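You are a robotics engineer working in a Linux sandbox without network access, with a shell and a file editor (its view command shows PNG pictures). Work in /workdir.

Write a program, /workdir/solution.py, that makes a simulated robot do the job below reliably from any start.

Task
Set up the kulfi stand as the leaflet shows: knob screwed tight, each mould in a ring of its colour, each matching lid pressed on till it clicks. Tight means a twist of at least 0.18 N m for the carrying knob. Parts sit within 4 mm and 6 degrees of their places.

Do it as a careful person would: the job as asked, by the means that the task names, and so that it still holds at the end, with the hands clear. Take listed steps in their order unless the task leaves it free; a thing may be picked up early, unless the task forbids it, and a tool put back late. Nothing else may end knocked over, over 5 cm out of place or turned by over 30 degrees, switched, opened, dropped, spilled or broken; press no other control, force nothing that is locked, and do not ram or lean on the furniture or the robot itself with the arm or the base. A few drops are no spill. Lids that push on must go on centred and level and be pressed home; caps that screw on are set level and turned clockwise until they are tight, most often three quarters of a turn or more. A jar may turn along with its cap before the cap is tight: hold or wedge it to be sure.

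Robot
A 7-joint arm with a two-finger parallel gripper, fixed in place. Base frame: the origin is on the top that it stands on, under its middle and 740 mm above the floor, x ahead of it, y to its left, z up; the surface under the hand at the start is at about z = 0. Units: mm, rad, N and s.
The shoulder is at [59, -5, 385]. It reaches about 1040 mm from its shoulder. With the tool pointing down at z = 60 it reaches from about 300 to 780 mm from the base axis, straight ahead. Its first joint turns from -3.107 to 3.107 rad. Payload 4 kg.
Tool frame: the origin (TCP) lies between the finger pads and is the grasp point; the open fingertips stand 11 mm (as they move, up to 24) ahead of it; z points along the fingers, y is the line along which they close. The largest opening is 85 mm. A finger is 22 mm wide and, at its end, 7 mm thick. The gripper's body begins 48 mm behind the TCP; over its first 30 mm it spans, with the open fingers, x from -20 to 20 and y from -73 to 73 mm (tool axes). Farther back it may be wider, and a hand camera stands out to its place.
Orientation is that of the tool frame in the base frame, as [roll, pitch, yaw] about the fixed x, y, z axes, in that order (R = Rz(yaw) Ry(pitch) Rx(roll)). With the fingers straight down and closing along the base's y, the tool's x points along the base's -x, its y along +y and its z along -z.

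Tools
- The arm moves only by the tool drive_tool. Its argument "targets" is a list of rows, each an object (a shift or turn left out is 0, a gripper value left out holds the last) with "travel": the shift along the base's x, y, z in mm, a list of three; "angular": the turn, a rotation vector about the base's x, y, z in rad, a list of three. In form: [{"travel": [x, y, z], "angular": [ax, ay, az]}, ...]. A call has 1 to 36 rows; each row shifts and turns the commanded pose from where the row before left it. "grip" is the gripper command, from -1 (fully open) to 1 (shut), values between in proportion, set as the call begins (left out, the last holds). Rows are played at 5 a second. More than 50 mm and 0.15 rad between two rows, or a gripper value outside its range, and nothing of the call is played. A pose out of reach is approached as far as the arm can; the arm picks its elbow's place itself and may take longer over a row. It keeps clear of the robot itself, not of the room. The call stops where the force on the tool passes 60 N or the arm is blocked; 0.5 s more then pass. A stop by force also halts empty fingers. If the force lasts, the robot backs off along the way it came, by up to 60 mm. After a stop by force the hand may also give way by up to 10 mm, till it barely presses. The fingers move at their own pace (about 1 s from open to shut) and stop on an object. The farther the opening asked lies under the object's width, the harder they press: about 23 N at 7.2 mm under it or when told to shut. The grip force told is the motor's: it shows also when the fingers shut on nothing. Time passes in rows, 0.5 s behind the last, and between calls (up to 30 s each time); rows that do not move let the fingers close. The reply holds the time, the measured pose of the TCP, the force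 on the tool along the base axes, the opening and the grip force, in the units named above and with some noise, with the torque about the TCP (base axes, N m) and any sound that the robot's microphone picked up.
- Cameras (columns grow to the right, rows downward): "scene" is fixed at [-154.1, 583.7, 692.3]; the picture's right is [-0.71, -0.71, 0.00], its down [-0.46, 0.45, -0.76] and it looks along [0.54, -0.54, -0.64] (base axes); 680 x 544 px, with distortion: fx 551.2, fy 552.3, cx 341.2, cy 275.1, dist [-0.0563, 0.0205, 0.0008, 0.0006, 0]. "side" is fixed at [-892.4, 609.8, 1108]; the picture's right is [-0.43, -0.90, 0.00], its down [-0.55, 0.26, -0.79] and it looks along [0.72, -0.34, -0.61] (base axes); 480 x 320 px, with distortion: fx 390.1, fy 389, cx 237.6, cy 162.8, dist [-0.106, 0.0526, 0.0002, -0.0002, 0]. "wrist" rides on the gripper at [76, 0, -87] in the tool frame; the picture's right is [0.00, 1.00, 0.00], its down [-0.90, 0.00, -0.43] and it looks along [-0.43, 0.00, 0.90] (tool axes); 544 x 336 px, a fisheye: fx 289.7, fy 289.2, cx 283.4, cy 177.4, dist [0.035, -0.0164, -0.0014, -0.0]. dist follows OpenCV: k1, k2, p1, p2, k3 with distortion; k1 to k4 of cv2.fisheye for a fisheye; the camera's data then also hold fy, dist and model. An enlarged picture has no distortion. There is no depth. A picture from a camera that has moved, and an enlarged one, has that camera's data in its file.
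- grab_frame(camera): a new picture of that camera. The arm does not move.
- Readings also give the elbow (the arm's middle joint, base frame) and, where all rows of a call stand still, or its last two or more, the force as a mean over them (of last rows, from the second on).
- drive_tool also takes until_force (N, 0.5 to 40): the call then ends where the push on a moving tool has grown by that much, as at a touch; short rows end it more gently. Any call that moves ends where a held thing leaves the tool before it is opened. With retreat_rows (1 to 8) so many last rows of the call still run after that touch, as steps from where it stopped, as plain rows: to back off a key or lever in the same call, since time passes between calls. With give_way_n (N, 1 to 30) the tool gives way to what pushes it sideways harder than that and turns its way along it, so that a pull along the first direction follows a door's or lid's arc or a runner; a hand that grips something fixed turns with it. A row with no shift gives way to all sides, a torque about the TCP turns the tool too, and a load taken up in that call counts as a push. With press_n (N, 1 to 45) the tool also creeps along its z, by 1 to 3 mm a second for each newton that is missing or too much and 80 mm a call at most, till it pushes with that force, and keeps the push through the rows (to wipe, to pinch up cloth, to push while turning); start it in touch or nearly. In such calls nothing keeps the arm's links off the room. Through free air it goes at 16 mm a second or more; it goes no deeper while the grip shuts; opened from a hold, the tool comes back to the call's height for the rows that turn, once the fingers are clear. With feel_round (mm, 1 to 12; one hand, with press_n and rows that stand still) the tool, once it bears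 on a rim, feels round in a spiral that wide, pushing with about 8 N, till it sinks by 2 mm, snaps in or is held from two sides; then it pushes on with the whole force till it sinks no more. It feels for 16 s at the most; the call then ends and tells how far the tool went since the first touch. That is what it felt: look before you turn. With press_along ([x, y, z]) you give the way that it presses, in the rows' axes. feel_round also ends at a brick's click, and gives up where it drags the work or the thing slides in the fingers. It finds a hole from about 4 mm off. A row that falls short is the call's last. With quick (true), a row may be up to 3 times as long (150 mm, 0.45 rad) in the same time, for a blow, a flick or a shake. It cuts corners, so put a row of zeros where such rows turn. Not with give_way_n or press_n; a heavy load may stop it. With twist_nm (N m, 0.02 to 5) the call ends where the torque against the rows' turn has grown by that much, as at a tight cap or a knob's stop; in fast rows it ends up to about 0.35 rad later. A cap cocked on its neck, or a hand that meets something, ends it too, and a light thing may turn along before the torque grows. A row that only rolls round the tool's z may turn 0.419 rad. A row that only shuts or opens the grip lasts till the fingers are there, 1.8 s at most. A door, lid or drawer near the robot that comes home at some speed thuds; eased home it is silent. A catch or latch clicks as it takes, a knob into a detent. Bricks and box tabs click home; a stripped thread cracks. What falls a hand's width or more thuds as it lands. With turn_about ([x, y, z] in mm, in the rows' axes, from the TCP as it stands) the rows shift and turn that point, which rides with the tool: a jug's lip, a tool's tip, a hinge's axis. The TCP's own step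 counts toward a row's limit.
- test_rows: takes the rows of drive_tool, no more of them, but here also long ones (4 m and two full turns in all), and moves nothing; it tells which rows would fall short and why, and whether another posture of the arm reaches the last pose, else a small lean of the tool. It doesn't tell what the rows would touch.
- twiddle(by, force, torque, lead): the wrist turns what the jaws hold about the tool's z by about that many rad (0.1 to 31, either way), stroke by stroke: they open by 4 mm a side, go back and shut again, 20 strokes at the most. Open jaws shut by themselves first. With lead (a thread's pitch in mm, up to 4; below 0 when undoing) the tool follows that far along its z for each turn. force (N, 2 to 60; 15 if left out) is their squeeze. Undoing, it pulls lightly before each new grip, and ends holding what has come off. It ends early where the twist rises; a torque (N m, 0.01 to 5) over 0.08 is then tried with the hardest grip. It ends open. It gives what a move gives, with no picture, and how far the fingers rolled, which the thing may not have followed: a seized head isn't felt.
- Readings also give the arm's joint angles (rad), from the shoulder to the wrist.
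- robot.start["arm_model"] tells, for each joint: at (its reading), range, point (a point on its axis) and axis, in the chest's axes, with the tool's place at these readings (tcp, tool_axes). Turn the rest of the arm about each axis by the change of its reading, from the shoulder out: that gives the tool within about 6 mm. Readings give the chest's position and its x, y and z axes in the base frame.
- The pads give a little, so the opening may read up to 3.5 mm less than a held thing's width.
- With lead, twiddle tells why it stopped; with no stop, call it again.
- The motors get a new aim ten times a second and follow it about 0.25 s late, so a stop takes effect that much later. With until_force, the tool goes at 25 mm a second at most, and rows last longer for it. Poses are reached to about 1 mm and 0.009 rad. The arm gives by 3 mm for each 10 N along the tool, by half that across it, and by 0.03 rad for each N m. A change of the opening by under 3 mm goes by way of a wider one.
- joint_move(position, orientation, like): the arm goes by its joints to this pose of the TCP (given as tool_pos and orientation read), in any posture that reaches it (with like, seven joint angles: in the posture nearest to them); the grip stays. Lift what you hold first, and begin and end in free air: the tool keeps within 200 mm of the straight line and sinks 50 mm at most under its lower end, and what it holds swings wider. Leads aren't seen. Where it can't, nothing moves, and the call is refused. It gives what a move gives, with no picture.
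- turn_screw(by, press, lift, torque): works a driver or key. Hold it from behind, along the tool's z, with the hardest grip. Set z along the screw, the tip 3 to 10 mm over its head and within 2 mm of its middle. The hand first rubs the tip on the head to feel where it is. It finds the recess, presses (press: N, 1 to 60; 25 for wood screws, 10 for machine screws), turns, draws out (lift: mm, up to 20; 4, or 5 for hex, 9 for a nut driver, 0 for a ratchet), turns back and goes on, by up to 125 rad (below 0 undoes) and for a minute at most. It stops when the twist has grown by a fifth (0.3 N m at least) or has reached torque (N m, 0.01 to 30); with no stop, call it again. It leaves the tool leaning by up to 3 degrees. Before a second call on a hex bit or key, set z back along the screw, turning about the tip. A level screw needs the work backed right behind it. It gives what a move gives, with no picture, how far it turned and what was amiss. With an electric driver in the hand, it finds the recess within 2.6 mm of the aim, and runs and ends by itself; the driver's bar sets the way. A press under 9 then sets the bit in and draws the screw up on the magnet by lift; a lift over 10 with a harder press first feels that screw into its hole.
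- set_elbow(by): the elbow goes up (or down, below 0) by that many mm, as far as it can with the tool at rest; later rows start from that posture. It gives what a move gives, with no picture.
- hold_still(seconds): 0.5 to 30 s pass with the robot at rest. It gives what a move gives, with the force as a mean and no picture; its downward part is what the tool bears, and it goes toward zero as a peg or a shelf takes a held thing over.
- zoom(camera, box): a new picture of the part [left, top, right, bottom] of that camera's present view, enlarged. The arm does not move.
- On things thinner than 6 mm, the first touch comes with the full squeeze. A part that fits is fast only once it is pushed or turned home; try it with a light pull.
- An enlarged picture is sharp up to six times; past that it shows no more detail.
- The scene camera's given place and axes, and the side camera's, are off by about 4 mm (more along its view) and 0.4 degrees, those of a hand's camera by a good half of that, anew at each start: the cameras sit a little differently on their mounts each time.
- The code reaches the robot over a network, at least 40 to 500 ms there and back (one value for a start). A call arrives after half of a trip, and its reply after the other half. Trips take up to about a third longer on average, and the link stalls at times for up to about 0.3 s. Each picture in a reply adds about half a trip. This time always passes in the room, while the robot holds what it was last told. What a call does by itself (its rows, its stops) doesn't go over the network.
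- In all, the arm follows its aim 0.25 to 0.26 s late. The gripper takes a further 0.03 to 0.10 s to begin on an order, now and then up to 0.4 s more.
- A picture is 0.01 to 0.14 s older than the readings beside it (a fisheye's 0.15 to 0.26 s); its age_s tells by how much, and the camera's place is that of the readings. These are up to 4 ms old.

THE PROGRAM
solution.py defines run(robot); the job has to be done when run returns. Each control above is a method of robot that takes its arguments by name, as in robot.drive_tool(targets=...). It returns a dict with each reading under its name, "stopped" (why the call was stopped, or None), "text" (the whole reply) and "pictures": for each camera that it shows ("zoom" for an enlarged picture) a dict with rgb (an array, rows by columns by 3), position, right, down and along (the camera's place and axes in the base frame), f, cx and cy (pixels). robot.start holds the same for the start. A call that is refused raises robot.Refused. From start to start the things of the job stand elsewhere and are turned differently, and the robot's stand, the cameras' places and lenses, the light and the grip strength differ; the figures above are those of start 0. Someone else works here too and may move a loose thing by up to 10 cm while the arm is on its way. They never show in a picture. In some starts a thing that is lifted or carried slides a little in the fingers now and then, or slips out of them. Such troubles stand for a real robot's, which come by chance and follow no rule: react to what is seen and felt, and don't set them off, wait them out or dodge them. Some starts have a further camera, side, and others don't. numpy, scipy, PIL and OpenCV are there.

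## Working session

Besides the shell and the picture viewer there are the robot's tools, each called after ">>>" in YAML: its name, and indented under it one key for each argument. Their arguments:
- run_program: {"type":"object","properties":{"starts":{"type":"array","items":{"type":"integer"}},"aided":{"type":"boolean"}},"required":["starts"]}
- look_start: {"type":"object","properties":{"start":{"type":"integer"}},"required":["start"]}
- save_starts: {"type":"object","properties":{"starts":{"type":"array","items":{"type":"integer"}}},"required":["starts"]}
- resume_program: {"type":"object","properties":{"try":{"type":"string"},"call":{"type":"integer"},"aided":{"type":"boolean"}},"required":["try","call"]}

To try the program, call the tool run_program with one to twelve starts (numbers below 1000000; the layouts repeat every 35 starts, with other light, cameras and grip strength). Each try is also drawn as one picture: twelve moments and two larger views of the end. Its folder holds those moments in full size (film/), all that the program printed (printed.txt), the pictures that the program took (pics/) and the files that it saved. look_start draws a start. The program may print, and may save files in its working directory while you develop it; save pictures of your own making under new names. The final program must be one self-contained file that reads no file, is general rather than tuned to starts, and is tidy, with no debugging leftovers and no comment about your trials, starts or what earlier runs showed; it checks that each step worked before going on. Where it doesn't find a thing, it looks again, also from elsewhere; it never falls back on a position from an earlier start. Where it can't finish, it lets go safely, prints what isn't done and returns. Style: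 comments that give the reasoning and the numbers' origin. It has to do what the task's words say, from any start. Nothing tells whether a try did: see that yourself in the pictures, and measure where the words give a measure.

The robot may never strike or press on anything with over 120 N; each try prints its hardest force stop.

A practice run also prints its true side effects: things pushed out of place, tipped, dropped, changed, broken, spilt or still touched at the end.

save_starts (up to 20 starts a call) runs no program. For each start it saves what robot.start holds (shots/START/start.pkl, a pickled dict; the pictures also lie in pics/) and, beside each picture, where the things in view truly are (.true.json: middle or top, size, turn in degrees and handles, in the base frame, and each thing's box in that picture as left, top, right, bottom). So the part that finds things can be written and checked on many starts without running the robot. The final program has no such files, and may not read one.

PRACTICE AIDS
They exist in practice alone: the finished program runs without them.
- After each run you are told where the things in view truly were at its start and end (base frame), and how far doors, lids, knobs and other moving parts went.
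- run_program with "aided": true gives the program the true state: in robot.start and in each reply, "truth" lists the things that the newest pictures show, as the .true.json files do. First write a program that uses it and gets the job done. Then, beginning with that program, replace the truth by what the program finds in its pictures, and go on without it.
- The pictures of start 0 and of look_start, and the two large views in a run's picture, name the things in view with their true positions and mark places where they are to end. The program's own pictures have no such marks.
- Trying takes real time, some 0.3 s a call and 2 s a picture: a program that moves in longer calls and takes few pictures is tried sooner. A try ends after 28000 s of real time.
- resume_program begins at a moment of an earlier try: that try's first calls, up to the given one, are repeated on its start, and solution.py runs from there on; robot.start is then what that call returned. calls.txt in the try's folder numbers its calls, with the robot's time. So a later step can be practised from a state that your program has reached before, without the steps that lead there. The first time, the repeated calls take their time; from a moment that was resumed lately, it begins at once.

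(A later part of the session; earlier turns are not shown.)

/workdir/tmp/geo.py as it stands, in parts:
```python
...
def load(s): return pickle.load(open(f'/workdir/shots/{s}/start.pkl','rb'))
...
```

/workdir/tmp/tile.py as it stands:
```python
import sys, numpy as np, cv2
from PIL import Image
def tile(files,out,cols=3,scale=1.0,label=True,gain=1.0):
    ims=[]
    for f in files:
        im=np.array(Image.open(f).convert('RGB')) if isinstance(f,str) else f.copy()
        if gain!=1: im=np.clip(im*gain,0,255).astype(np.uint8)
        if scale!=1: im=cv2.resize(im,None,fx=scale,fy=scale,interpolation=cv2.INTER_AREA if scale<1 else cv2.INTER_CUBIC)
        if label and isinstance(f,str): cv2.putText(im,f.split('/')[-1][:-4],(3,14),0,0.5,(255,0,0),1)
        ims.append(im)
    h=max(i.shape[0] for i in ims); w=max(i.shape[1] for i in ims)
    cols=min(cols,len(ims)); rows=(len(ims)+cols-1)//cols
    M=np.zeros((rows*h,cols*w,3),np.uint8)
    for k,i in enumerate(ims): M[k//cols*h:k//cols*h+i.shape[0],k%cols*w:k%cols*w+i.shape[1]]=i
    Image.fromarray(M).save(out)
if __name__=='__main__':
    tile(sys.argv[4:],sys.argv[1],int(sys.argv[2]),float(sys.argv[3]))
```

View /workdir/tmp/a.png

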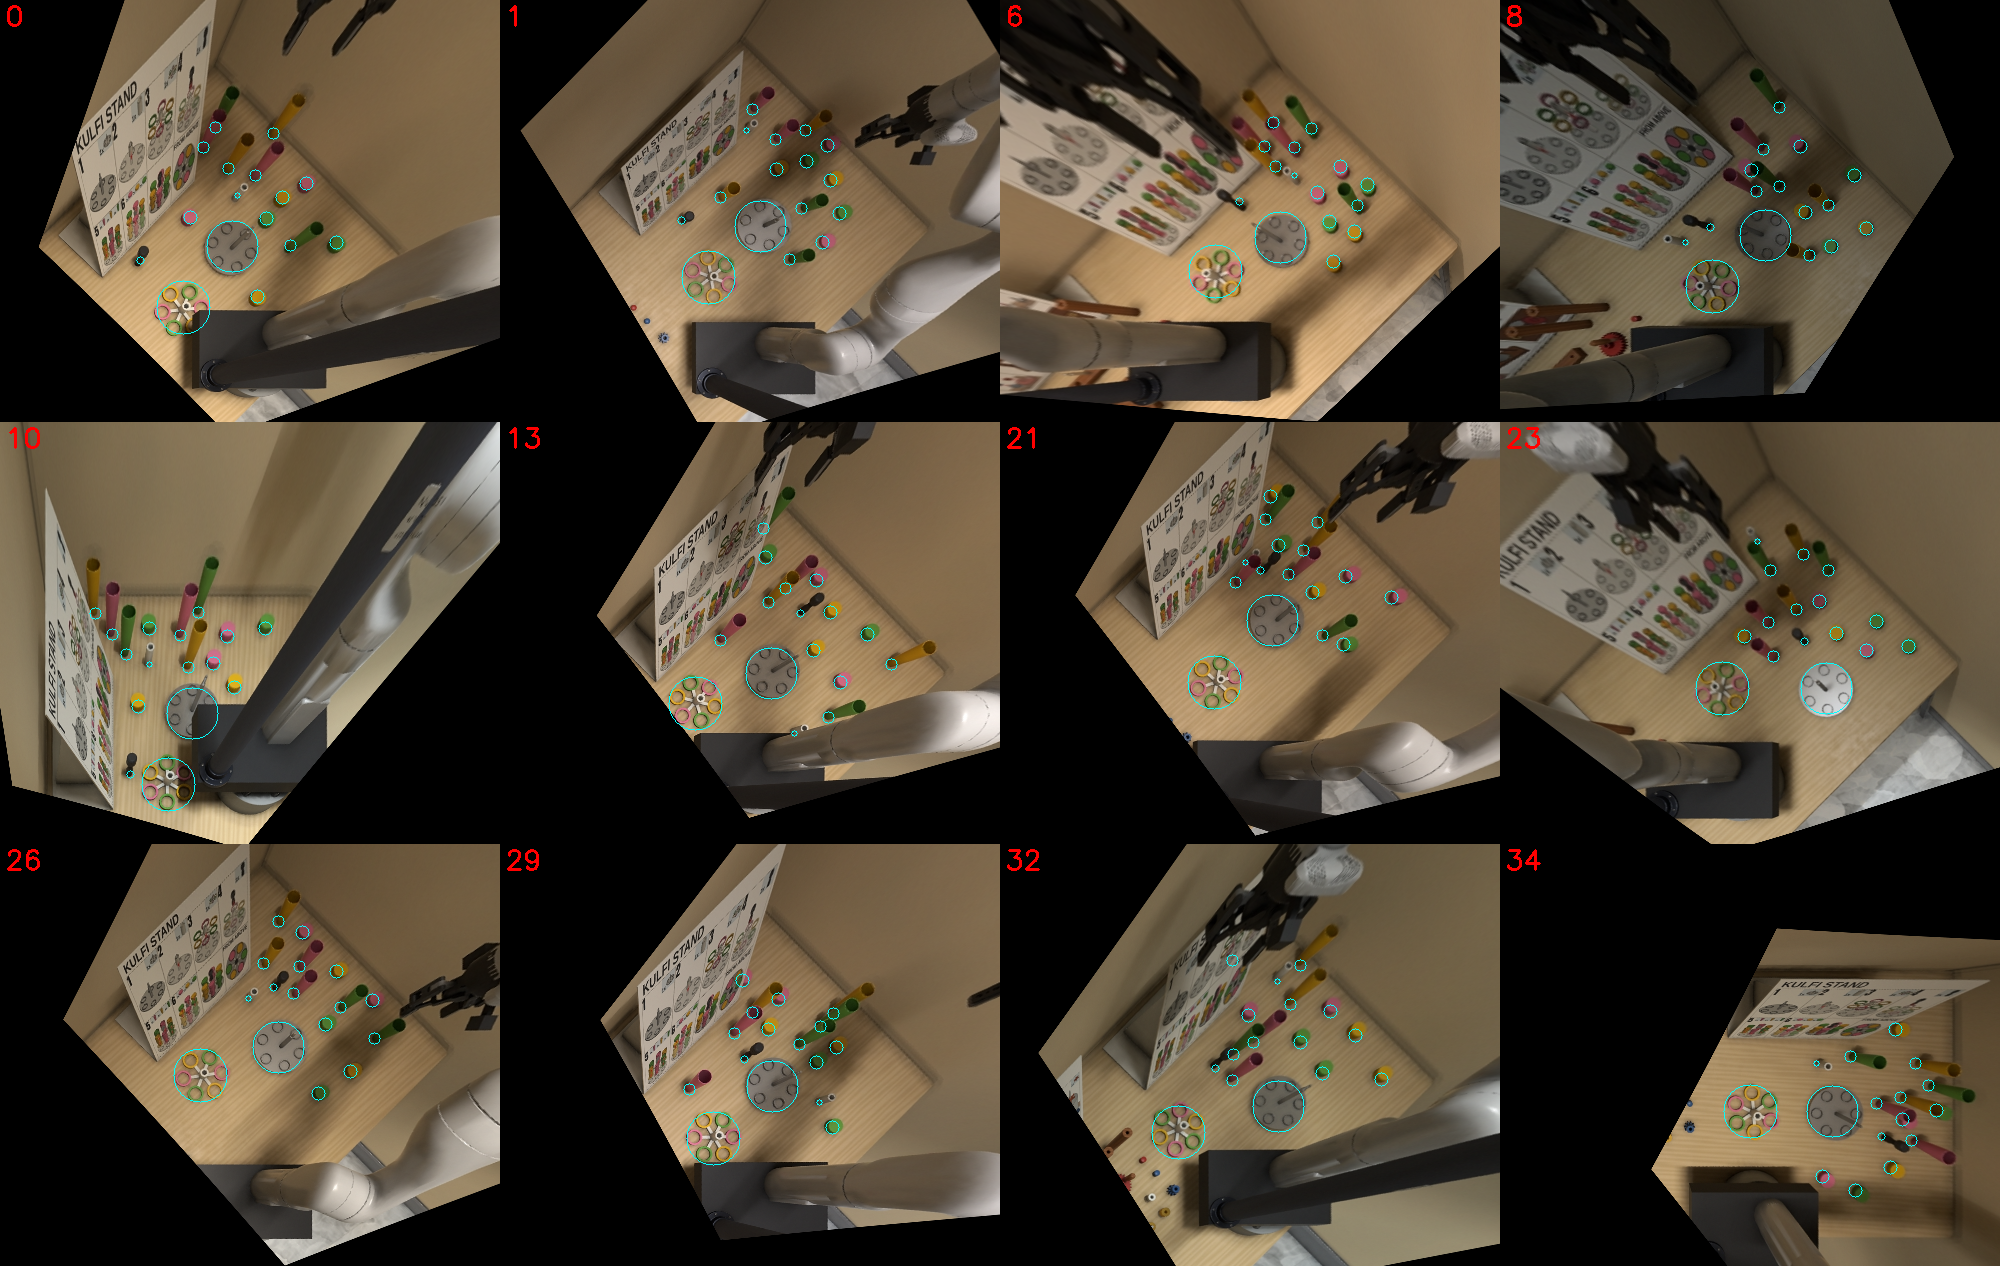

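```bash
cd /workdir; cat > tmp/devlib.py <<'EOF'
import numpy as np, pickle
from scipy.spatial.transform import Rotation as Rot
np.set_printoptions(precision=2,suppress=True,linewidth=200)
def pose(r): return np.array(r['tool_pos'],float), Rot.from_euler('xyz',r['orientation']).as_matrix()
def down(yaw,tilt=0): return Rot.from_euler('z',yaw).as_matrix()@np.diag([-1.,1,-1])@Rot.from_euler('y',tilt).as_matrix()
class A:
    def __init__(s,robot): s.r=robot; s.last=robot.start; s.shots=[]; s.T=robot.start.get('truth')
    def show(s,tag=''):
        l=s.last
        print(tag,'t',l['time'],'p',l['tool_pos'],'o',l['orientation'],'F',l['force'],'M',l['wrist_torque'],'w',l['opening'],l['finger_force'],'q',l['joint angles'],'STOP' if l['stopped'] else '',l['stopped'] or '',{k:v for k,v in l.items() if k not in('stopped','text','time','tool_pos','orientation','force','wrist_torque','opening','finger_force','joint angles','elbow',"joints allow a turn about the tool's z of",'chest position','chest axes','truth','pictures','arm_model')} or '')
    def rows(s,rows,tag='rows',**kw):
        s.last=s.r.drive_tool(targets=[{'travel':[float(x) for x in a],'angular':[float(x) for x in b]} for a,b in rows],**kw); s.show(tag)
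        return s.last
    def go(s,p,R=None,step=40,**kw):
        p0,R0=pose(s.last); R=R0 if R is None else R
        d=np.array(p)-p0; w=Rot.from_matrix(R@R0.T).as_rotvec()
        n=int(max(1,np.ceil(np.linalg.norm(d)/step),np.ceil(np.linalg.norm(w)/0.13)))
        return s.rows([(d/n,w/n)]*n,tag='go %s'%np.round(p,1),**kw)
    def by(s,d,n=1,w=(0,0,0),**kw): return s.rows([(np.array(d)/n,np.array(w)/n)]*n,tag='by %s'%(d,),**kw)
    def zoomat(s,X,half=45,tag=''):
        p,R=pose(s.last); c=p+R@np.array([76,0,-87.]); ax=np.array([[0,1,0],[-.903,0,-.43],[-.43,0,.903]])@R.T
        q=ax@(np.array(X)-c); r=np.hypot(q[0],q[1])+1e-9; t=np.arctan2(r,q[2]); t=t*(1+.035*t*t-.0164*t**4)
        u,v=283.4+289.7*t*q[0]/r,177.4+289.2*t*q[1]/r
        u=np.clip(u,half,544-half); v=np.clip(v,half,336-half)
        r=s.r.zoom(camera='wrist',box=[int(u-half),int(v-half),int(u+half),int(v+half)])
        s.shots.append(dict(tag=tag,pic=r['pictures']['zoom'],state={k:v for k,v in s.last.items() if k!='pictures'},truth=r.get('truth')))
        return r['pictures']['zoom']
    def grab(s,cam='wrist',tag=''):
        r=s.r.grab_frame(camera=cam)
        s.shots.append(dict(tag=tag,pic=r['pictures'][cam],state={k:v for k,v in s.last.items() if k!='pictures'},truth=r.get('truth')))
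        return r['pictures'][cam]
    def save(s): pickle.dump(s.shots,open('shots.pkl','wb'))
    def find(s,name): return [np.array(t['centre']) for t in s.T if t['name']==name]
EOF
cat > tmp/exp.py <<'EOF'
def run(robot):
    a=A(robot)
    st=a.find('kulfi stand')[0]
    a.go([st[0],st[1],200],down(-1.0))
    for k in range(3): a.by([0,0,0])
    for k in range(4): a.by([0.3,0,0])
    for k in range(4): a.by([-0.3,0,0])
    a.by([0,2,0]);a.by([0,-2,0]); a.by([0,0,0],n=5)
    for yaw in [-1.0,-2.5,-4.0,-5.2]:
        R=down(yaw); a.go(np.array([st[0],st[1],170])-R[:,0]*-10,R); a.by([0,0,0],n=2)
        a.zoomat([st[0],st[1],20],110,'stand'); a.zoomat([st[0],st[1],75],40,'post')
    a.go([st[0],st[1],220],down(-3.14))
    for name,z in [('spacer tube',18),('ring rack',15),('carrying knob',30),('kulfi mould',40),('mould lid',7)]:
        c=min(a.find(name),key=lambda c:abs(np.hypot(c[0],c[1])-480))
        R=down(-3.14+np.arctan2(c[1],c[0]))
        a.go([c[0],c[1],220],R); a.go([c[0],c[1],150 if name!='ring rack' else 170],R)
        a.zoomat([c[0],c[1],z],45 if name!='ring rack' else 115,name)
        if name=='ring rack': a.zoomat([c[0],c[1],z],35,name)
        a.go([c[0],c[1],220],R)
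    print(robot.test_rows(targets=[{'travel':[600,0,-100]}])['text'])
    r=robot.test_rows(targets=[{'angular':[0,0,6]}]); print(r)
    r=robot.test_rows(targets=[{'angular':[0,0,0.1]}]); print(r)
    a.save()
EOF
cat tmp/devlib.py tmp/exp.py > solution.py
```

```text
(no output)
```

>>> run_program:
  starts: [14]
  aided: true

```text
start 14: the program ran to its end; ended at 51 s after 56 calls; force stops 0; side effects: none; picture: runs/004_start14/film.png
truly, at the start (base frame, mm): kulfi stand middle [465.0, -23.0, 44.0], turned -39.0 degrees; spacer tube middle [356.0, -197.0, 18.0], turned 68.0 degrees; ring rack middle [335.0, 177.0, 15.0], turned 75.0 degrees; kulfi mould middle [733.0, -112.0, 40.0], turned 50.0 degrees; kulfi mould middle [813.0, -137.0, 40.0], turned -178.0 degrees; kulfi mould middle [796.0, -34.0, 40.0], turned 173.0 degrees; kulfi mould middle [407.0, -330.0, 40.0], turned 79.0 degrees; kulfi mould middle [554.0, 91.0, 40.0], turned 47.0 degrees; kulfi mould middle [645.0, 31.0, 40.0], turned -32.0 degrees; carrying knob middle [378.0, -127.0, 29.0], turned 62.0 degrees; mould lid middle [646.0, -304.0, 7.0], turned -42.0 degrees; mould lid middle [692.0, -53.0, 7.0], turned 147.0 degrees; mould lid middle [585.0, -140.0, 7.0], turned 0.0 degrees; mould lid middle [556.0, -404.0, 7.0], turned -119.0 degrees; mould lid middle [453.0, -211.0, 7.0], turned -7.0 degrees; mould lid middle [672.0, -207.0, 7.0], turned -70.0 degrees
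truly, at the end (base frame, mm): kulfi stand middle [465.0, -23.0, 44.0], turned -39.0 degrees; spacer tube middle [356.0, -197.0, 18.0], turned 68.0 degrees; ring rack middle [335.0, 177.0, 15.0], turned 75.0 degrees; kulfi mould middle [733.0, -112.0, 40.0], turned 50.0 degrees; kulfi mould middle [813.0, -137.0, 40.0], turned -178.0 degrees; kulfi mould middle [796.0, -34.0, 40.0], turned 173.0 degrees; kulfi mould middle [407.0, -330.0, 40.0], turned 79.0 degrees; kulfi mould middle [554.0, 91.0, 40.0], turned 47.0 degrees; kulfi mould middle [645.0, 31.0, 40.0], turned -32.0 degrees; carrying knob middle [378.0, -127.0, 29.0], turned 62.0 degrees; mould lid middle [646.0, -304.0, 7.0], turned -42.0 degrees; mould lid middle [692.0, -53.0, 7.0], turned 147.0 degrees; mould lid middle [585.0, -140.0, 7.0], turned 0.0 degrees; mould lid middle [556.0, -404.0, 7.0], turned -119.0 degrees; mould lid middle [453.0, -211.0, 7.0], turned -7.0 degrees; mould lid middle [672.0, -207.0, 7.0], turned -70.0 degrees
0, 13.0], 'yaw': -7.0, 'tilt': 0, 'foot_top_z': [0.0, 13.0]}, {'name': 'mould lid', 'centre': [672.0, -207.0, 7.0], 'size': [46.0, 46.0, 13.0], 'yaw': -70.0, 'tilt': 0, 'foot_top_z': [0.0, 13.0]}], 'pictures': {}}
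{'stopped': None, 'text': 'every row is in reach', 'every row is in reach': '', 'truth': [{'name': 'kulfi stand', 'centre': [465.0, -23.0, 44.0], 'size': [169.0, 170.0, 87.0], 'yaw': -39.0, 'tilt': 0, 'foot_top_z': [0.0, 87.0]}, {'name': 'spacer tube', 'centre': [356.0, -197.0, 18.0], 'size': [24.0, 24.0, 36.0], 'yaw': 68.0, 'tilt': 0, 'foot_top_z': [0.0, 36.0]}, {'name': 'ring rack', 'centre': [335.0, 177.0, 15.0], 'size': [174.0, 157.0, 30.0], 'yaw': 75.0, 'tilt': 0, 'foot_top_z': [0.0, 30.0]}, {'name': 'kulfi mould', 'centre': [733.0, -112.0, 40.0], 'size': [40.0, 40.0, 80.0], 'yaw': 50.0, 'tilt': 0, 'foot_top_z': [0.0, 80.0]}, {'name': 'kulfi mould', 'centre': [813.0, -137.0, 40.0], 'size': [40.0, 40.0, 80.0], 'yaw': -178.0, 'tilt': 0, 'foot_top_z': [0.0, 80.0]}, {'name': 'kulfi mould', 'centre': [796.0, -34.0, 40.0], 'size': [40.0, 40.0, 80.0], 'yaw': 173.0, 'tilt': 0, 'foot_top_z': [0.0, 80.0]}, {'name': 'kulfi mould', 'centre': [407.0, -330.0, 40.0], 'size': [40.0, 40.0, 80.0], 'yaw': 79.0, 'tilt': 0, 'foot_top_z': [0.0, 80.0]}, {'name': 'kulfi mould', 'centre': [554.0, 91.0, 40.0], 'size': [40.0, 40.0, 80.0], 'yaw': 47.0, 'tilt': 0, 'foot_top_z': [0.0, 80.0]}, {'name': 'kulfi mould', 'centre': [645.0, 31.0, 40.0], 'size': [40.0, 40.0, 80.0], 'yaw': -32.0, 'tilt': 0, 'foot_top_z': [0.0, 80.0]}, {'name': 'carrying knob', 'centre': [378.0, -127.0, 29.0], 'size': [30.0, 30.0, 57.0], 'yaw': 62.0, 'tilt': 0, 'foot_top_z': [0.0, 57.0]}, {'name': 'mould lid', 'centre': [646.0, -304.0, 7.0], 'size': [46.0, 46.0, 13.0], 'yaw': -42.0, 'tilt': 0, 'foot_top_z': [0.0, 13.0]}, {'name': 'mould lid', 'centre': [692.0, -53.0, 7.0], 'size': [46.0, 46.0, 13.0], 'yaw': 147.0, 'tilt': 0, 'foot_top_z': [0.0, 13.0]}, {'name': 'mould lid', 'centre': [585.0, -140.0, 7.0], 'size': [46.0, 46.0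, 13.0], 'yaw': 0.0, 'tilt': 0, 'foot_top_z': [0.0, 13.0]}, {'name': 'mould lid', 'centre': [556.0, -404.0, 7.0], 'size': [46.0, 46.0, 13.0], 'yaw': -119.0, 'tilt': 0, 'foot_top_z': [0.0, 13.0]}, {'name': 'mould lid', 'centre': [453.0, -211.0, 7.0], 'size': [46.0, 46.0, 13.0], 'yaw': -7.0, 'tilt': 0, 'foot_top_z': [0.0, 13.0]}, {'name': 'mould lid', 'centre': [672.0, -207.0, 7.0], 'size': [46.0, 46.0, 13.0], 'yaw': -70.0, 'tilt': 0, 'foot_top_z': [0.0, 13.0]}], 'pictures': {}}
```

```bash
cd /workdir; ls runs/004_start14; cut -c1-230 runs/004_start14/printed.txt | head -30;  cut -c1-420 runs/004_start14/printed.txt | tail -4; python3 - <<'EOF'
import sys; sys.path.insert(0,'tmp')
from tile import tile; import pickle
S=pickle.load(open('runs/004_start14/shots.pkl','rb'))
print([(s['tag'],s['pic']['f']) for s in S])
tile([S[i]['pic']['rgb'] for i in [0,1,4,5,8,9,10,11,12,13]],'tmp/a.png',4,0.9)
EOF
```

```text
calls.txt
film
film.png
pics
printed.txt
shots.pkl
solution.py
go [465. -23. 200.] t 2.2 p [464.4, -22.6, 196.7] o [-3.14, 0.007, 2.136] F [-0.5, 1.0, 1.0] M [0.0, 0.03, 0.02] w 85.0 0.1 q [0.771, 0.979, 1.431, 1.979, -1.052, 1.229, -3.07]   
by [0, 0, 0] t 2.9 p [464.3, -22.9, 196.3] o [-3.138, 0.002, 2.14] F [0.3, 0.3, 0.5] M [0.0, 0.0, 0.01] w 85.0 0.0 q [0.764, 0.977, 1.426, 1.976, -1.051, 1.232, -3.067]   {'mean force': [0.14, 0.12, -0.1]}
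by [0, 0, 0] t 3.7 p [464.3, -22.9, 196.4] o [-3.14, 0.002, 2.14] F [0.4, 0.1, -0.5] M [0.05, 0.01, 0.0] w 85.0 0.1 q [0.764, 0.977, 1.426, 1.976, -1.051, 1.232, -3.067]   {'mean force': [0.24, -0.05, 0.0]}
by [0, 0, 0] t 4.4 p [464.3, -22.9, 196.3] o [-3.138, 0.002, 2.14] F [0.4, -0.1, 0.2] M [-0.01, -0.01, 0.02] w 85.0 0.1 q [0.764, 0.977, 1.426, 1.976, -1.051, 1.232, -3.067]   {'mean force': [-0.05, 0.07, -0.42]}
by [0.3, 0, 0] t 5.2 p [464.3, -22.9, 196.3] o [-3.14, 0.002, 2.14] F [0.0, -0.6, 0.3] M [-0.01, 0.0, 0.0] w 85.0 0.1 q [0.764, 0.977, 1.426, 1.976, -1.051, 1.232, -3.067]   
by [0.3, 0, 0] t 5.9 p [465.0, -23.5, 198.2] o [-3.14, 0.002, 2.14] F [0.1, 0.2, -0.5] M [-0.02, 0.01, -0.03] w 85.0 0.0 q [0.764, 0.976, 1.429, 1.972, -1.047, 1.236, -3.07]   
by [0.3, 0, 0] t 6.7 p [465.0, -23.3, 198.1] o [-3.14, 0.002, 2.14] F [0.5, 0.1, 0.5] M [-0.01, 0.01, -0.01] w 85.0 0.0 q [0.764, 0.976, 1.428, 1.972, -1.047, 1.236, -3.07]   
by [0.3, 0, 0] t 7.5 p [466.0, -23.9, 199.0] o [-3.138, 0.004, 2.14] F [-0.7, 0.0, -0.7] M [0.0, 0.0, 0.01] w 85.0 0.0 q [0.764, 0.983, 1.44, 1.967, -1.051, 1.248, -3.067]   
by [-0.3, 0, 0] t 8.2 p [465.0, -23.2, 199.8] o [-3.14, 0.002, 2.14] F [0.6, -0.1, 0.5] M [0.02, 0.0, -0.01] w 85.0 0.0 q [0.768, 0.981, 1.442, 1.97, -1.049, 1.248, -3.067]   
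by [-0.3, 0, 0] t 9.0 p [466.1, -22.4, 199.9] o [-3.138, 0.002, 2.14] F [0.2, -1.0, 0.2] M [0.01, 0.03, 0.0] w 85.0 0.0 q [0.768, 0.981, 1.442, 1.967, -1.049, 1.25, -3.07]   
by [-0.3, 0, 0] t 9.7 p [465.3, -22.9, 199.1] o [-3.138, 0.002, 2.14] F [0.9, 0.5, -0.6] M [0.02, 0.02, 0.01] w 85.0 0.1 q [0.766, 0.983, 1.44, 1.97, -1.051, 1.248, -3.067]   
by [-0.3, 0, 0] t 10.5 p [465.5, -22.7, 199.4] o [-3.14, 0.002, 2.14] F [-0.3, -0.1, 0.6] M [0.0, -0.02, -0.04] w 85.0 0.0 q [0.768, 0.983, 1.44, 1.969, -1.051, 1.248, -3.068]   
by [0, 2, 0] t 11.2 p [465.5, -20.5, 199.8] o [-3.14, 0.002, 2.14] F [0.7, -0.1, -0.4] M [0.0, -0.04, -0.04] w 85.0 0.0 q [0.775, 0.991, 1.452, 1.969, -1.056, 1.26, -3.067]   
by [0, -2, 0] t 12.0 p [464.9, -22.9, 199.5] o [-3.14, 0.002, 2.14] F [-0.1, -0.1, 0.3] M [-0.01, 0.04, -0.02] w 85.0 0.0 q [0.77, 0.99, 1.452, 1.97, -1.056, 1.258, -3.061]   
by [0, 0, 0] t 13.6 p [464.9, -22.8, 199.5] o [-3.138, 0.002, 2.14] F [-0.3, 0.3, 0.0] M [0.03, -0.04, -0.01] w 85.0 0.1 q [0.771, 0.99, 1.452, 1.97, -1.056, 1.258, -3.061]   {'mean force': [0.09, 0.0, -0.05]}
go [459.6 -14.6 170. ] t 14.3 p [458.5, -15.1, 171.2] o [3.14, -0.002, 2.142] F [-0.2, 0.7, 0.8] M [0.04, -0.01, 0.0] w 85.0 0.0 q [0.771, 1.025, 1.4, 2.019, -1.124, 1.208, -3.025]   
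by [0, 0, 0] t 15.3 p [458.5, -15.1, 171.0] o [3.14, -0.002, 2.142] F [0.2, 0.5, 0.0] M [0.01, -0.01, -0.01] w 85.0 0.0 q [0.77, 1.025, 1.4, 2.019, -1.124, 1.208, -3.023]   {'mean force': [-0.12, 0.03, 0.0]}
go [473. -17. 170.] t 17.2 p [460.5, -15.5, 169.5] o [-3.14, 0.002, 1.901] F [0.3, 0.8, -0.2] M [-0.01, -0.02, -0.03] w 85.0 0.0 q [0.698, 1.663, 2.056, 2.011, -1.44, 2.047, -3.061]   {'out of reach, approached as far as the arm c
by [0, 0, 0] t 18.1 p [460.6, -15.6, 170.0] o [-3.142, -0.002, 1.899] F [-0.1, -0.1, -0.4] M [0.03, 0.02, 0.02] w 85.0 0.1 q [0.696, 1.662, 2.054, 2.011, -1.44, 2.047, -3.06]   {'mean force': [0.29, 0.04, 0.26]}
go [471.5 -30.6 170. ] t 19.1 p [459.8, -16.7, 169.7] o [3.133, -0.005, 1.89] F [0.8, -0.4, 0.8] M [0.01, -0.02, -0.01] w 85.0 0.0 q [0.693, 1.658, 2.053, 2.021, -1.443, 2.047, -3.058]   {'out of reach, approached as far as the ar
by [0, 0, 0] t 20.0 p [459.8, -16.7, 169.7] o [3.133, -0.005, 1.89] F [0.2, 0.3, -0.3] M [-0.02, 0.03, -0.02] w 85.0 0.0 q [0.693, 1.658, 2.053, 2.019, -1.443, 2.047, -3.058]   {'mean force': [0.17, 0.04, 0.11]}
go [460.3 -31.8 170. ] t 24.4 p [460.1, -29.6, 169.6] o [-3.133, 0.005, -2.056] F [0.0, -0.1, 0.8] M [-0.01, 0.0, -0.01] w 85.0 0.0 q [0.759, 1.246, 1.63, 2.021, -1.262, 1.48, -0.796]   
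by [0, 0, 0] t 25.3 p [460.0, -29.7, 169.5] o [-3.133, 0.004, -2.058] F [-0.3, -0.3, -0.5] M [0.0, -0.03, -0.02] w 85.0 0.1 q [0.759, 1.248, 1.63, 2.021, -1.262, 1.48, -0.799]   {'mean force': [-0.25, -0.24, -0.05]}
go [465. -23. 220.] t 29.2 p [465.1, -23.9, 221.1] o [3.138, -0.002, 0.009] F [0.0, 0.0, 0.0] M [0.02, -0.02, 0.01] w 85.0 0.1 q [0.78, 0.925, 1.452, 1.95, -0.986, 1.251, 1.042]   
go [ 356. -197.  220.] t 31.1 p [358.0, -193.9, 219.9] o [-3.14, -0.002, -0.51] F [0.1, 0.2, -0.5] M [0.02, -0.02, -0.02] w 85.0 0.1 q [0.333, 0.89, 1.529, 2.11, -0.981, 1.215, 1.141]   
go [ 356. -197.  150.] t 32.1 p [357.0, -194.9, 149.6] o [-3.142, 0.007, -0.499] F [0.1, 0.8, 0.4] M [-0.04, 0.0, 0.02] w 85.0 0.1 q [0.248, 1.007, 1.361, 2.169, -1.171, 1.112, 1.265]   
go [ 356. -197.  220.] t 33.1 p [354.5, -201.1, 222.5] o [3.14, -0.009, -0.51] F [0.7, 0.2, 0.0] M [-0.03, 0.03, 0.0] w 85.0 0.1 q [0.319, 0.881, 1.532, 2.11, -0.974, 1.206, 1.155]   
go [335. 177. 220.] t 35.8 p [335.1, 177.7, 218.7] o [3.14, 0.003, 0.487] F [-1.0, -0.3, 0.2] M [-0.02, -0.1, 0.04] w 85.0 0.1 q [1.527, 0.89, 1.59, 2.19, -0.977, 1.21, 1.045]   
go [335. 177. 170.] t 36.7 p [335.0, 176.5, 170.7] o [-3.138, 0.003, 0.489] F [-0.4, 0.4, 0.2] M [-0.03, 0.02, 0.0] w 85.0 0.1 q [1.456, 0.965, 1.463, 2.248, -1.126, 1.136, 1.145]   
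go [335. 177. 220.] t 37.9 p [334.4, 174.7, 219.7] o [-3.137, -0.002, 0.489] F [0.0, 1.0, -0.2] M [0.0, 0.01, -0.01] w 85.0 0.1 q [1.522, 0.88, 1.592, 2.201, -0.976, 1.203, 1.061]   
go [ 453. -211.  220.] t 50.9 p [448.6, -207.9, 220.4] o [-3.141, -0.007, -0.435] F [0.1, -0.3, -0.8] M [0.01, 0.03, -0.02] w 85.0 0.2 q [0.293, 0.969, 1.428, 1.84, -1.014, 1.3, 0.991]   
would fall short: row 1 (row 1: joint 4 at its end (1 is at the shoulder); short by 291.0 mm and 0.0 rad; no clear posture reaches the last pose from here)
{'stopped': None, 'text': 'would fall short: row 1 (row 1: joint 6, 7 at its end (1 is at the shoulder); short by 2.0 mm and 1.833 rad; another posture of the arm reaches the last pose)', 'would fall short': 'row 1 (row 1: joint 6, 7 at its end (1 is at the shoulder); short by 2.0 mm and 1.833 rad; another posture of the arm reaches the last pose)', 'truth': [{'name': 'kulfi stand', 'centre': [465.0, -23.0, 44.0], 's
{'stopped': None, 'text': 'every row is in reach', 'every row is in reach': '', 'truth': [{'name': 'kulfi stand', 'centre': [465.0, -23.0, 44.0], 'size': [169.0, 170.0, 87.0], 'yaw': -39.0, 'tilt': 0, 'foot_top_z': [0.0, 87.0]}, {'name': 'spacer tube', 'centre': [356.0, -197.0, 18.0], 'size': [24.0, 24.0, 36.0], 'yaw': 68.0, 'tilt': 0, 'foot_top_z': [0.0, 36.0]}, {'name': 'ring rack', 'centre': [335.0, 177.0, 15.0], 
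[('stand', 633.5), ('post', 1945.1), ('stand', 632.5), ('post', 1945.1), ('stand', 631.9), ('post', 1945.1), ('stand', 632.2), ('post', 1945.1), ('spacer tube', 1698.2), ('ring rack', 588.2), ('ring rack', 2029.3), ('carrying knob', 1702.9), ('kulfi mould', 1707.8), ('mould lid', 1700.6)]
```

View /workdir/tmp/a.png

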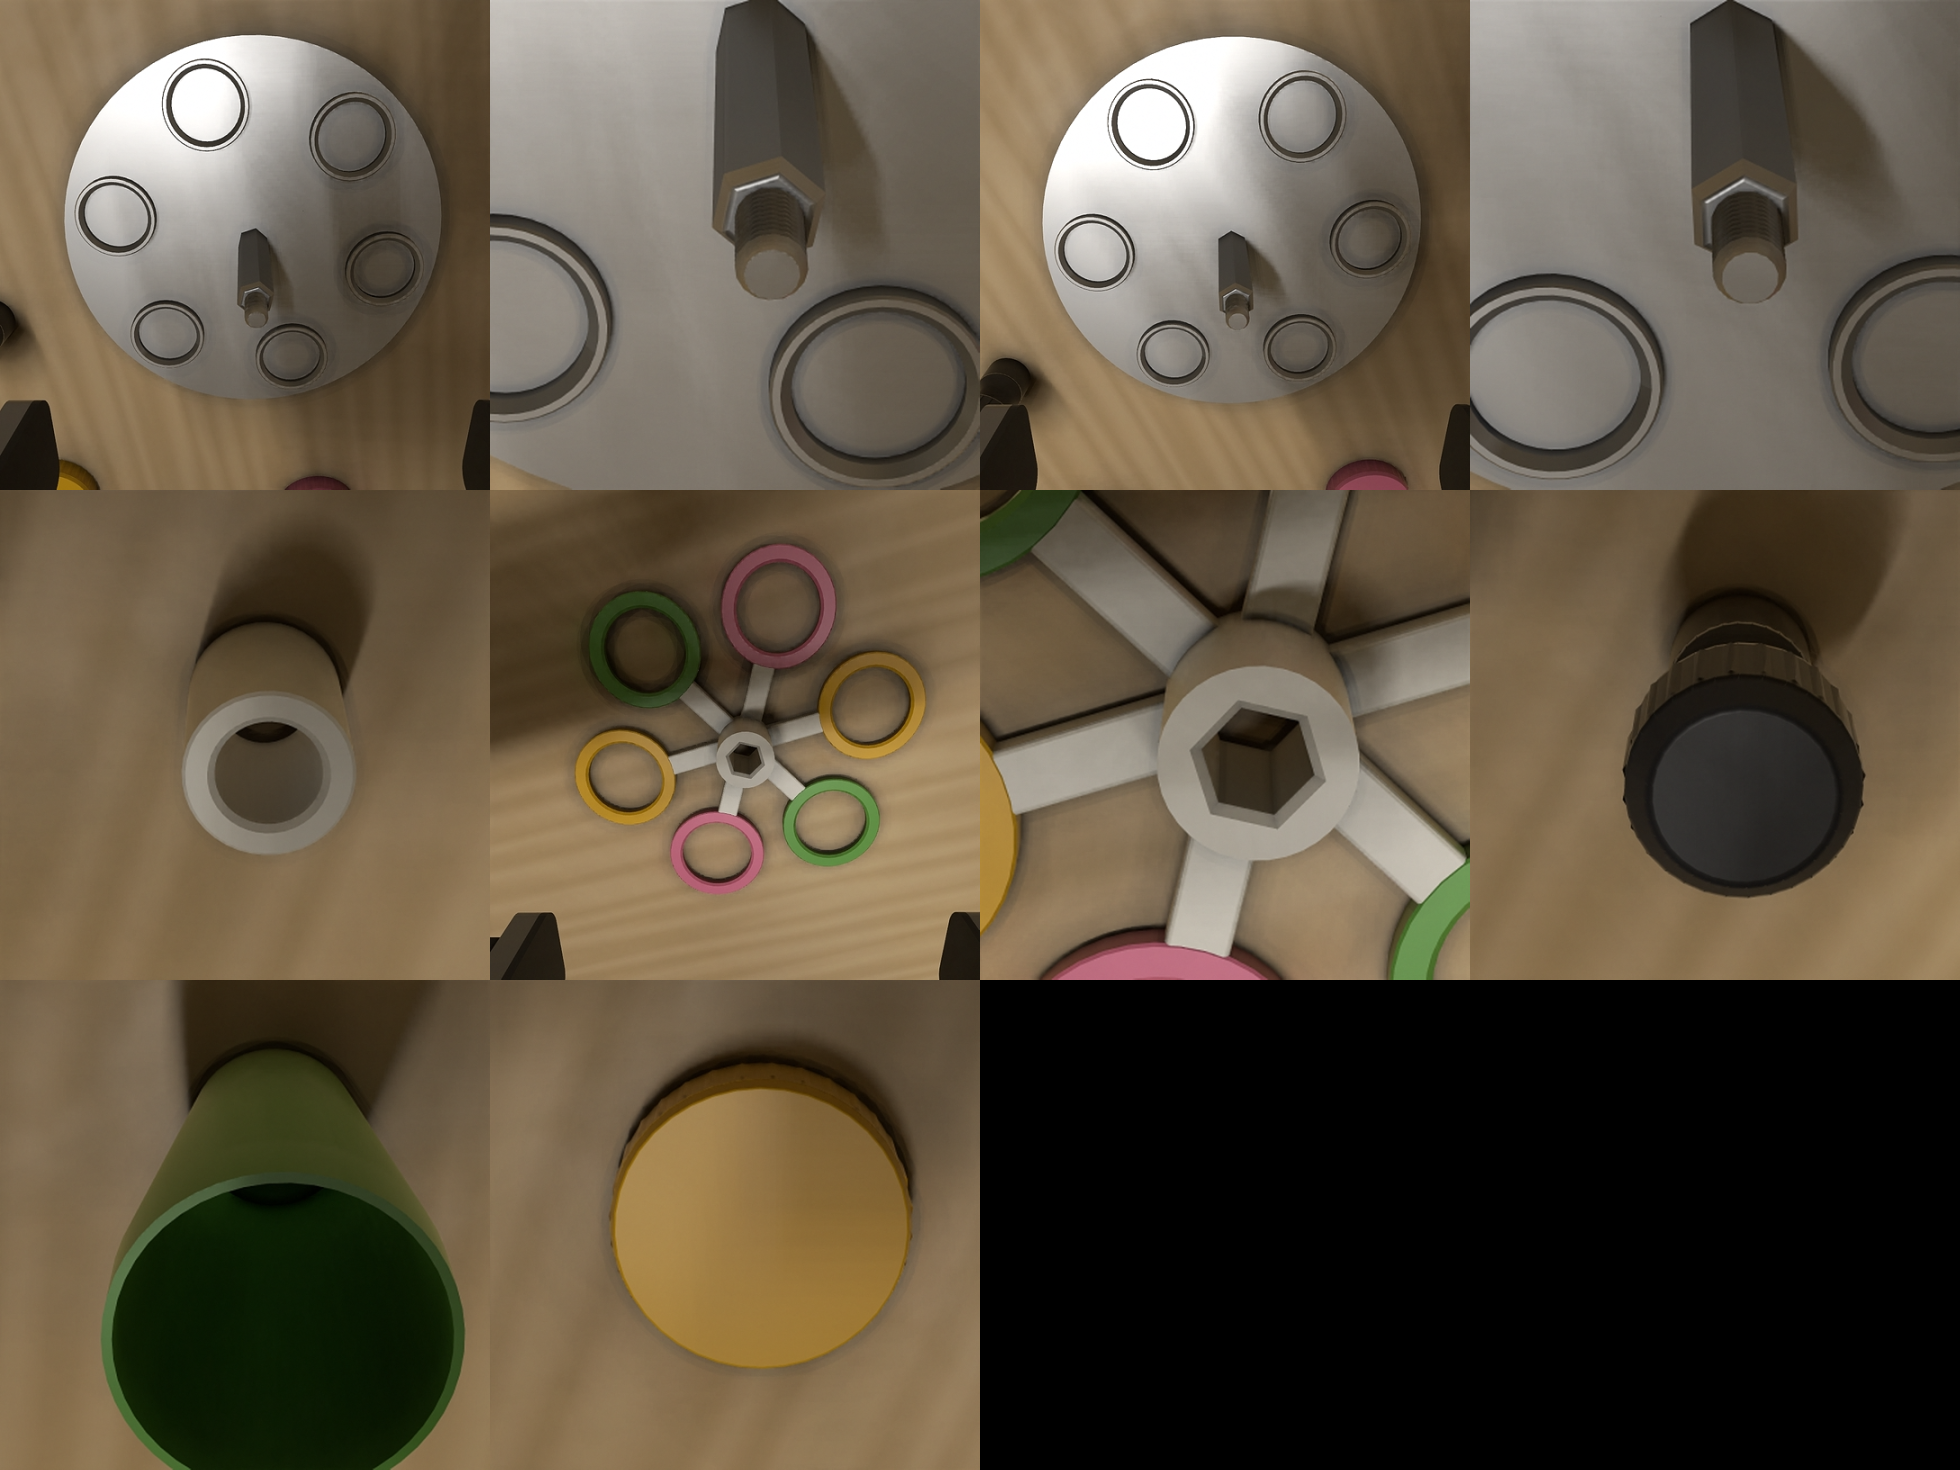

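```bash
cd /workdir; python3 - <<'EOF'
import re
s=open('tmp/devlib.py').read()
s=s.replace("class A:\n    def __init__(s,robot): s.r=robot;","LOG=open('log.txt','w')\ndef log(*a): print(*a,file=LOG,flush=True)\nclass A:\n    def __init__(s,robot): s.cmd=list(pose(robot.start)); s.r=robot;")
s=s.replace("""        print(tag,'t',l['time'],'p',l['tool_pos'],'o',l['orientation'],""","""        p,R=pose(l)
        log(tag,'t',l['time'],'p',l['tool_pos'],'e',p-s.cmd[0],Rot.from_matrix(R@s.cmd[1].T).as_rotvec()*1000//1,""")
s=s.replace("""for a,b in rows],**kw); s.show(tag)
""","""for a,b in rows],**kw)
        for a,b in rows: s.cmd=[s.cmd[0]+a,Rot.from_rotvec(b).as_matrix()@s.cmd[1]]
        s.show(tag)
        if s.last['stopped']: s.cmd=list(pose(s.last))
""")
s=s.replace("p0,R0=pose(s.last); R=R0 if","p0,R0=s.cmd; R=R0 if")
s+='''    def jm(s,p,R,like=None):
        kw={} if like is None else {'like':[float(x) for x in like]}
        s.last=s.r.joint_move(position=[float(x) for x in p],orientation=[float(x) for x in Rot.from_matrix(R).as_euler('xyz')],**kw); s.cmd=[np.array(p,float),R]; s.show('jm')
    def call(s,name,**kw):
        s.last=getattr(s.r,name)(**kw); s.show(name); s.cmd=list(pose(s.last)); return s.last
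    def grip(s,w,n=1,**kw): return s.by([0,0,0],n=n,grip=float(np.clip(1-2*w/85,-1,1)),**kw)
'''
open('tmp/devlib.py','w').write(s)
EOF
cat > tmp/exp.py <<'EOF'
def run(robot):
    a=A(robot)
    for k in range(3): a.call('set_elbow',by=300); log(a.last['elbow'])
    a.jm([450,-50,300],down(-np.pi),like=[0,0.3,0,1.7,0,1.1,0])
    rng=np.random.default_rng(0)
    for i in range(6):
        p=np.array([rng.uniform(350,520),rng.uniform(-120,100),170]); R=down(-np.pi+rng.uniform(-1.5,1.5))
        a.go(p+[0,0,60],R); a.go(p,R,step=20); a.by([0,0,0])
        if i<3:
            for k in range(5): a.by([0,0,-2],n=2)
            a.by([0,0,-10],n=10,until_force=5)
            a.by([0,0,-10],n=3,until_force=5)
        else:
            for k in range(7):
                e=pose(a.last)[0]-p; a.by(np.round(-e*0.8,2)); log('   ERR',pose(a.last)[0]-p)
    for p in [[700,-100,200],[330,-200,200],[250,150,200],[330,250,200],[450,0,200]]:
        a.go(p,down(-np.pi)); log(a.last['elbow'])
EOF
cat tmp/devlib.py tmp/exp.py > solution.py
```

```text
(no output)
```

>>> run_program:
  starts: [14]

```text
start 14: the program ran to its end; ended at 96 s after 69 calls; force stops 0; side effects: none; picture: runs/005_start14/film.png
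truly, at the start (base frame, mm): kulfi stand middle [465.0, -23.0, 44.0], turned -39.0 degrees; spacer tube middle [356.0, -197.0, 18.0], turned 68.0 degrees; ring rack middle [335.0, 177.0, 15.0], turned 75.0 degrees; kulfi mould middle [733.0, -112.0, 40.0], turned 50.0 degrees; kulfi mould middle [813.0, -137.0, 40.0], turned -178.0 degrees; kulfi mould middle [796.0, -34.0, 40.0], turned 173.0 degrees; kulfi mould middle [407.0, -330.0, 40.0], turned 79.0 degrees; kulfi mould middle [554.0, 91.0, 40.0], turned 47.0 degrees; kulfi mould middle [645.0, 31.0, 40.0], turned -32.0 degrees; carrying knob middle [378.0, -127.0, 29.0], turned 62.0 degrees; mould lid middle [646.0, -304.0, 7.0], turned -42.0 degrees; mould lid middle [692.0, -53.0, 7.0], turned 147.0 degrees; mould lid middle [585.0, -140.0, 7.0], turned 0.0 degrees; mould lid middle [556.0, -404.0, 7.0], turned -119.0 degrees; mould lid middle [453.0, -211.0, 7.0], turned -7.0 degrees; mould lid middle [672.0, -207.0, 7.0], turned -70.0 degrees
truly, at the end (base frame, mm): kulfi stand middle [465.0, -23.0, 44.0], turned -39.0 degrees; spacer tube middle [356.0, -197.0, 18.0], turned 68.0 degrees; ring rack middle [335.0, 177.0, 15.0], turned 75.0 degrees; kulfi mould middle [733.0, -112.0, 40.0], turned 50.0 degrees; kulfi mould middle [813.0, -137.0, 40.0], turned -178.0 degrees; kulfi mould middle [796.0, -34.0, 40.0], turned 173.0 degrees; kulfi mould middle [407.0, -330.0, 40.0], turned 79.0 degrees; kulfi mould middle [554.0, 91.0, 40.0], turned 47.0 degrees; kulfi mould middle [645.0, 31.0, 40.0], turned -32.0 degrees; carrying knob middle [378.0, -127.0, 29.0], turned 62.0 degrees; mould lid middle [646.0, -304.0, 7.0], turned -42.0 degrees; mould lid middle [692.0, -53.0, 7.0], turned 147.0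 degrees; mould lid middle [585.0, -140.0, 7.0], turned 0.0 degrees; mould lid middle [556.0, -404.0, 7.0], turned -119.0 degrees; mould lid middle [453.0, -211.0, 7.0], turned -7.0 degrees; mould lid middle [672.0, -207.0, 7.0], turned -70.0 degrees
```

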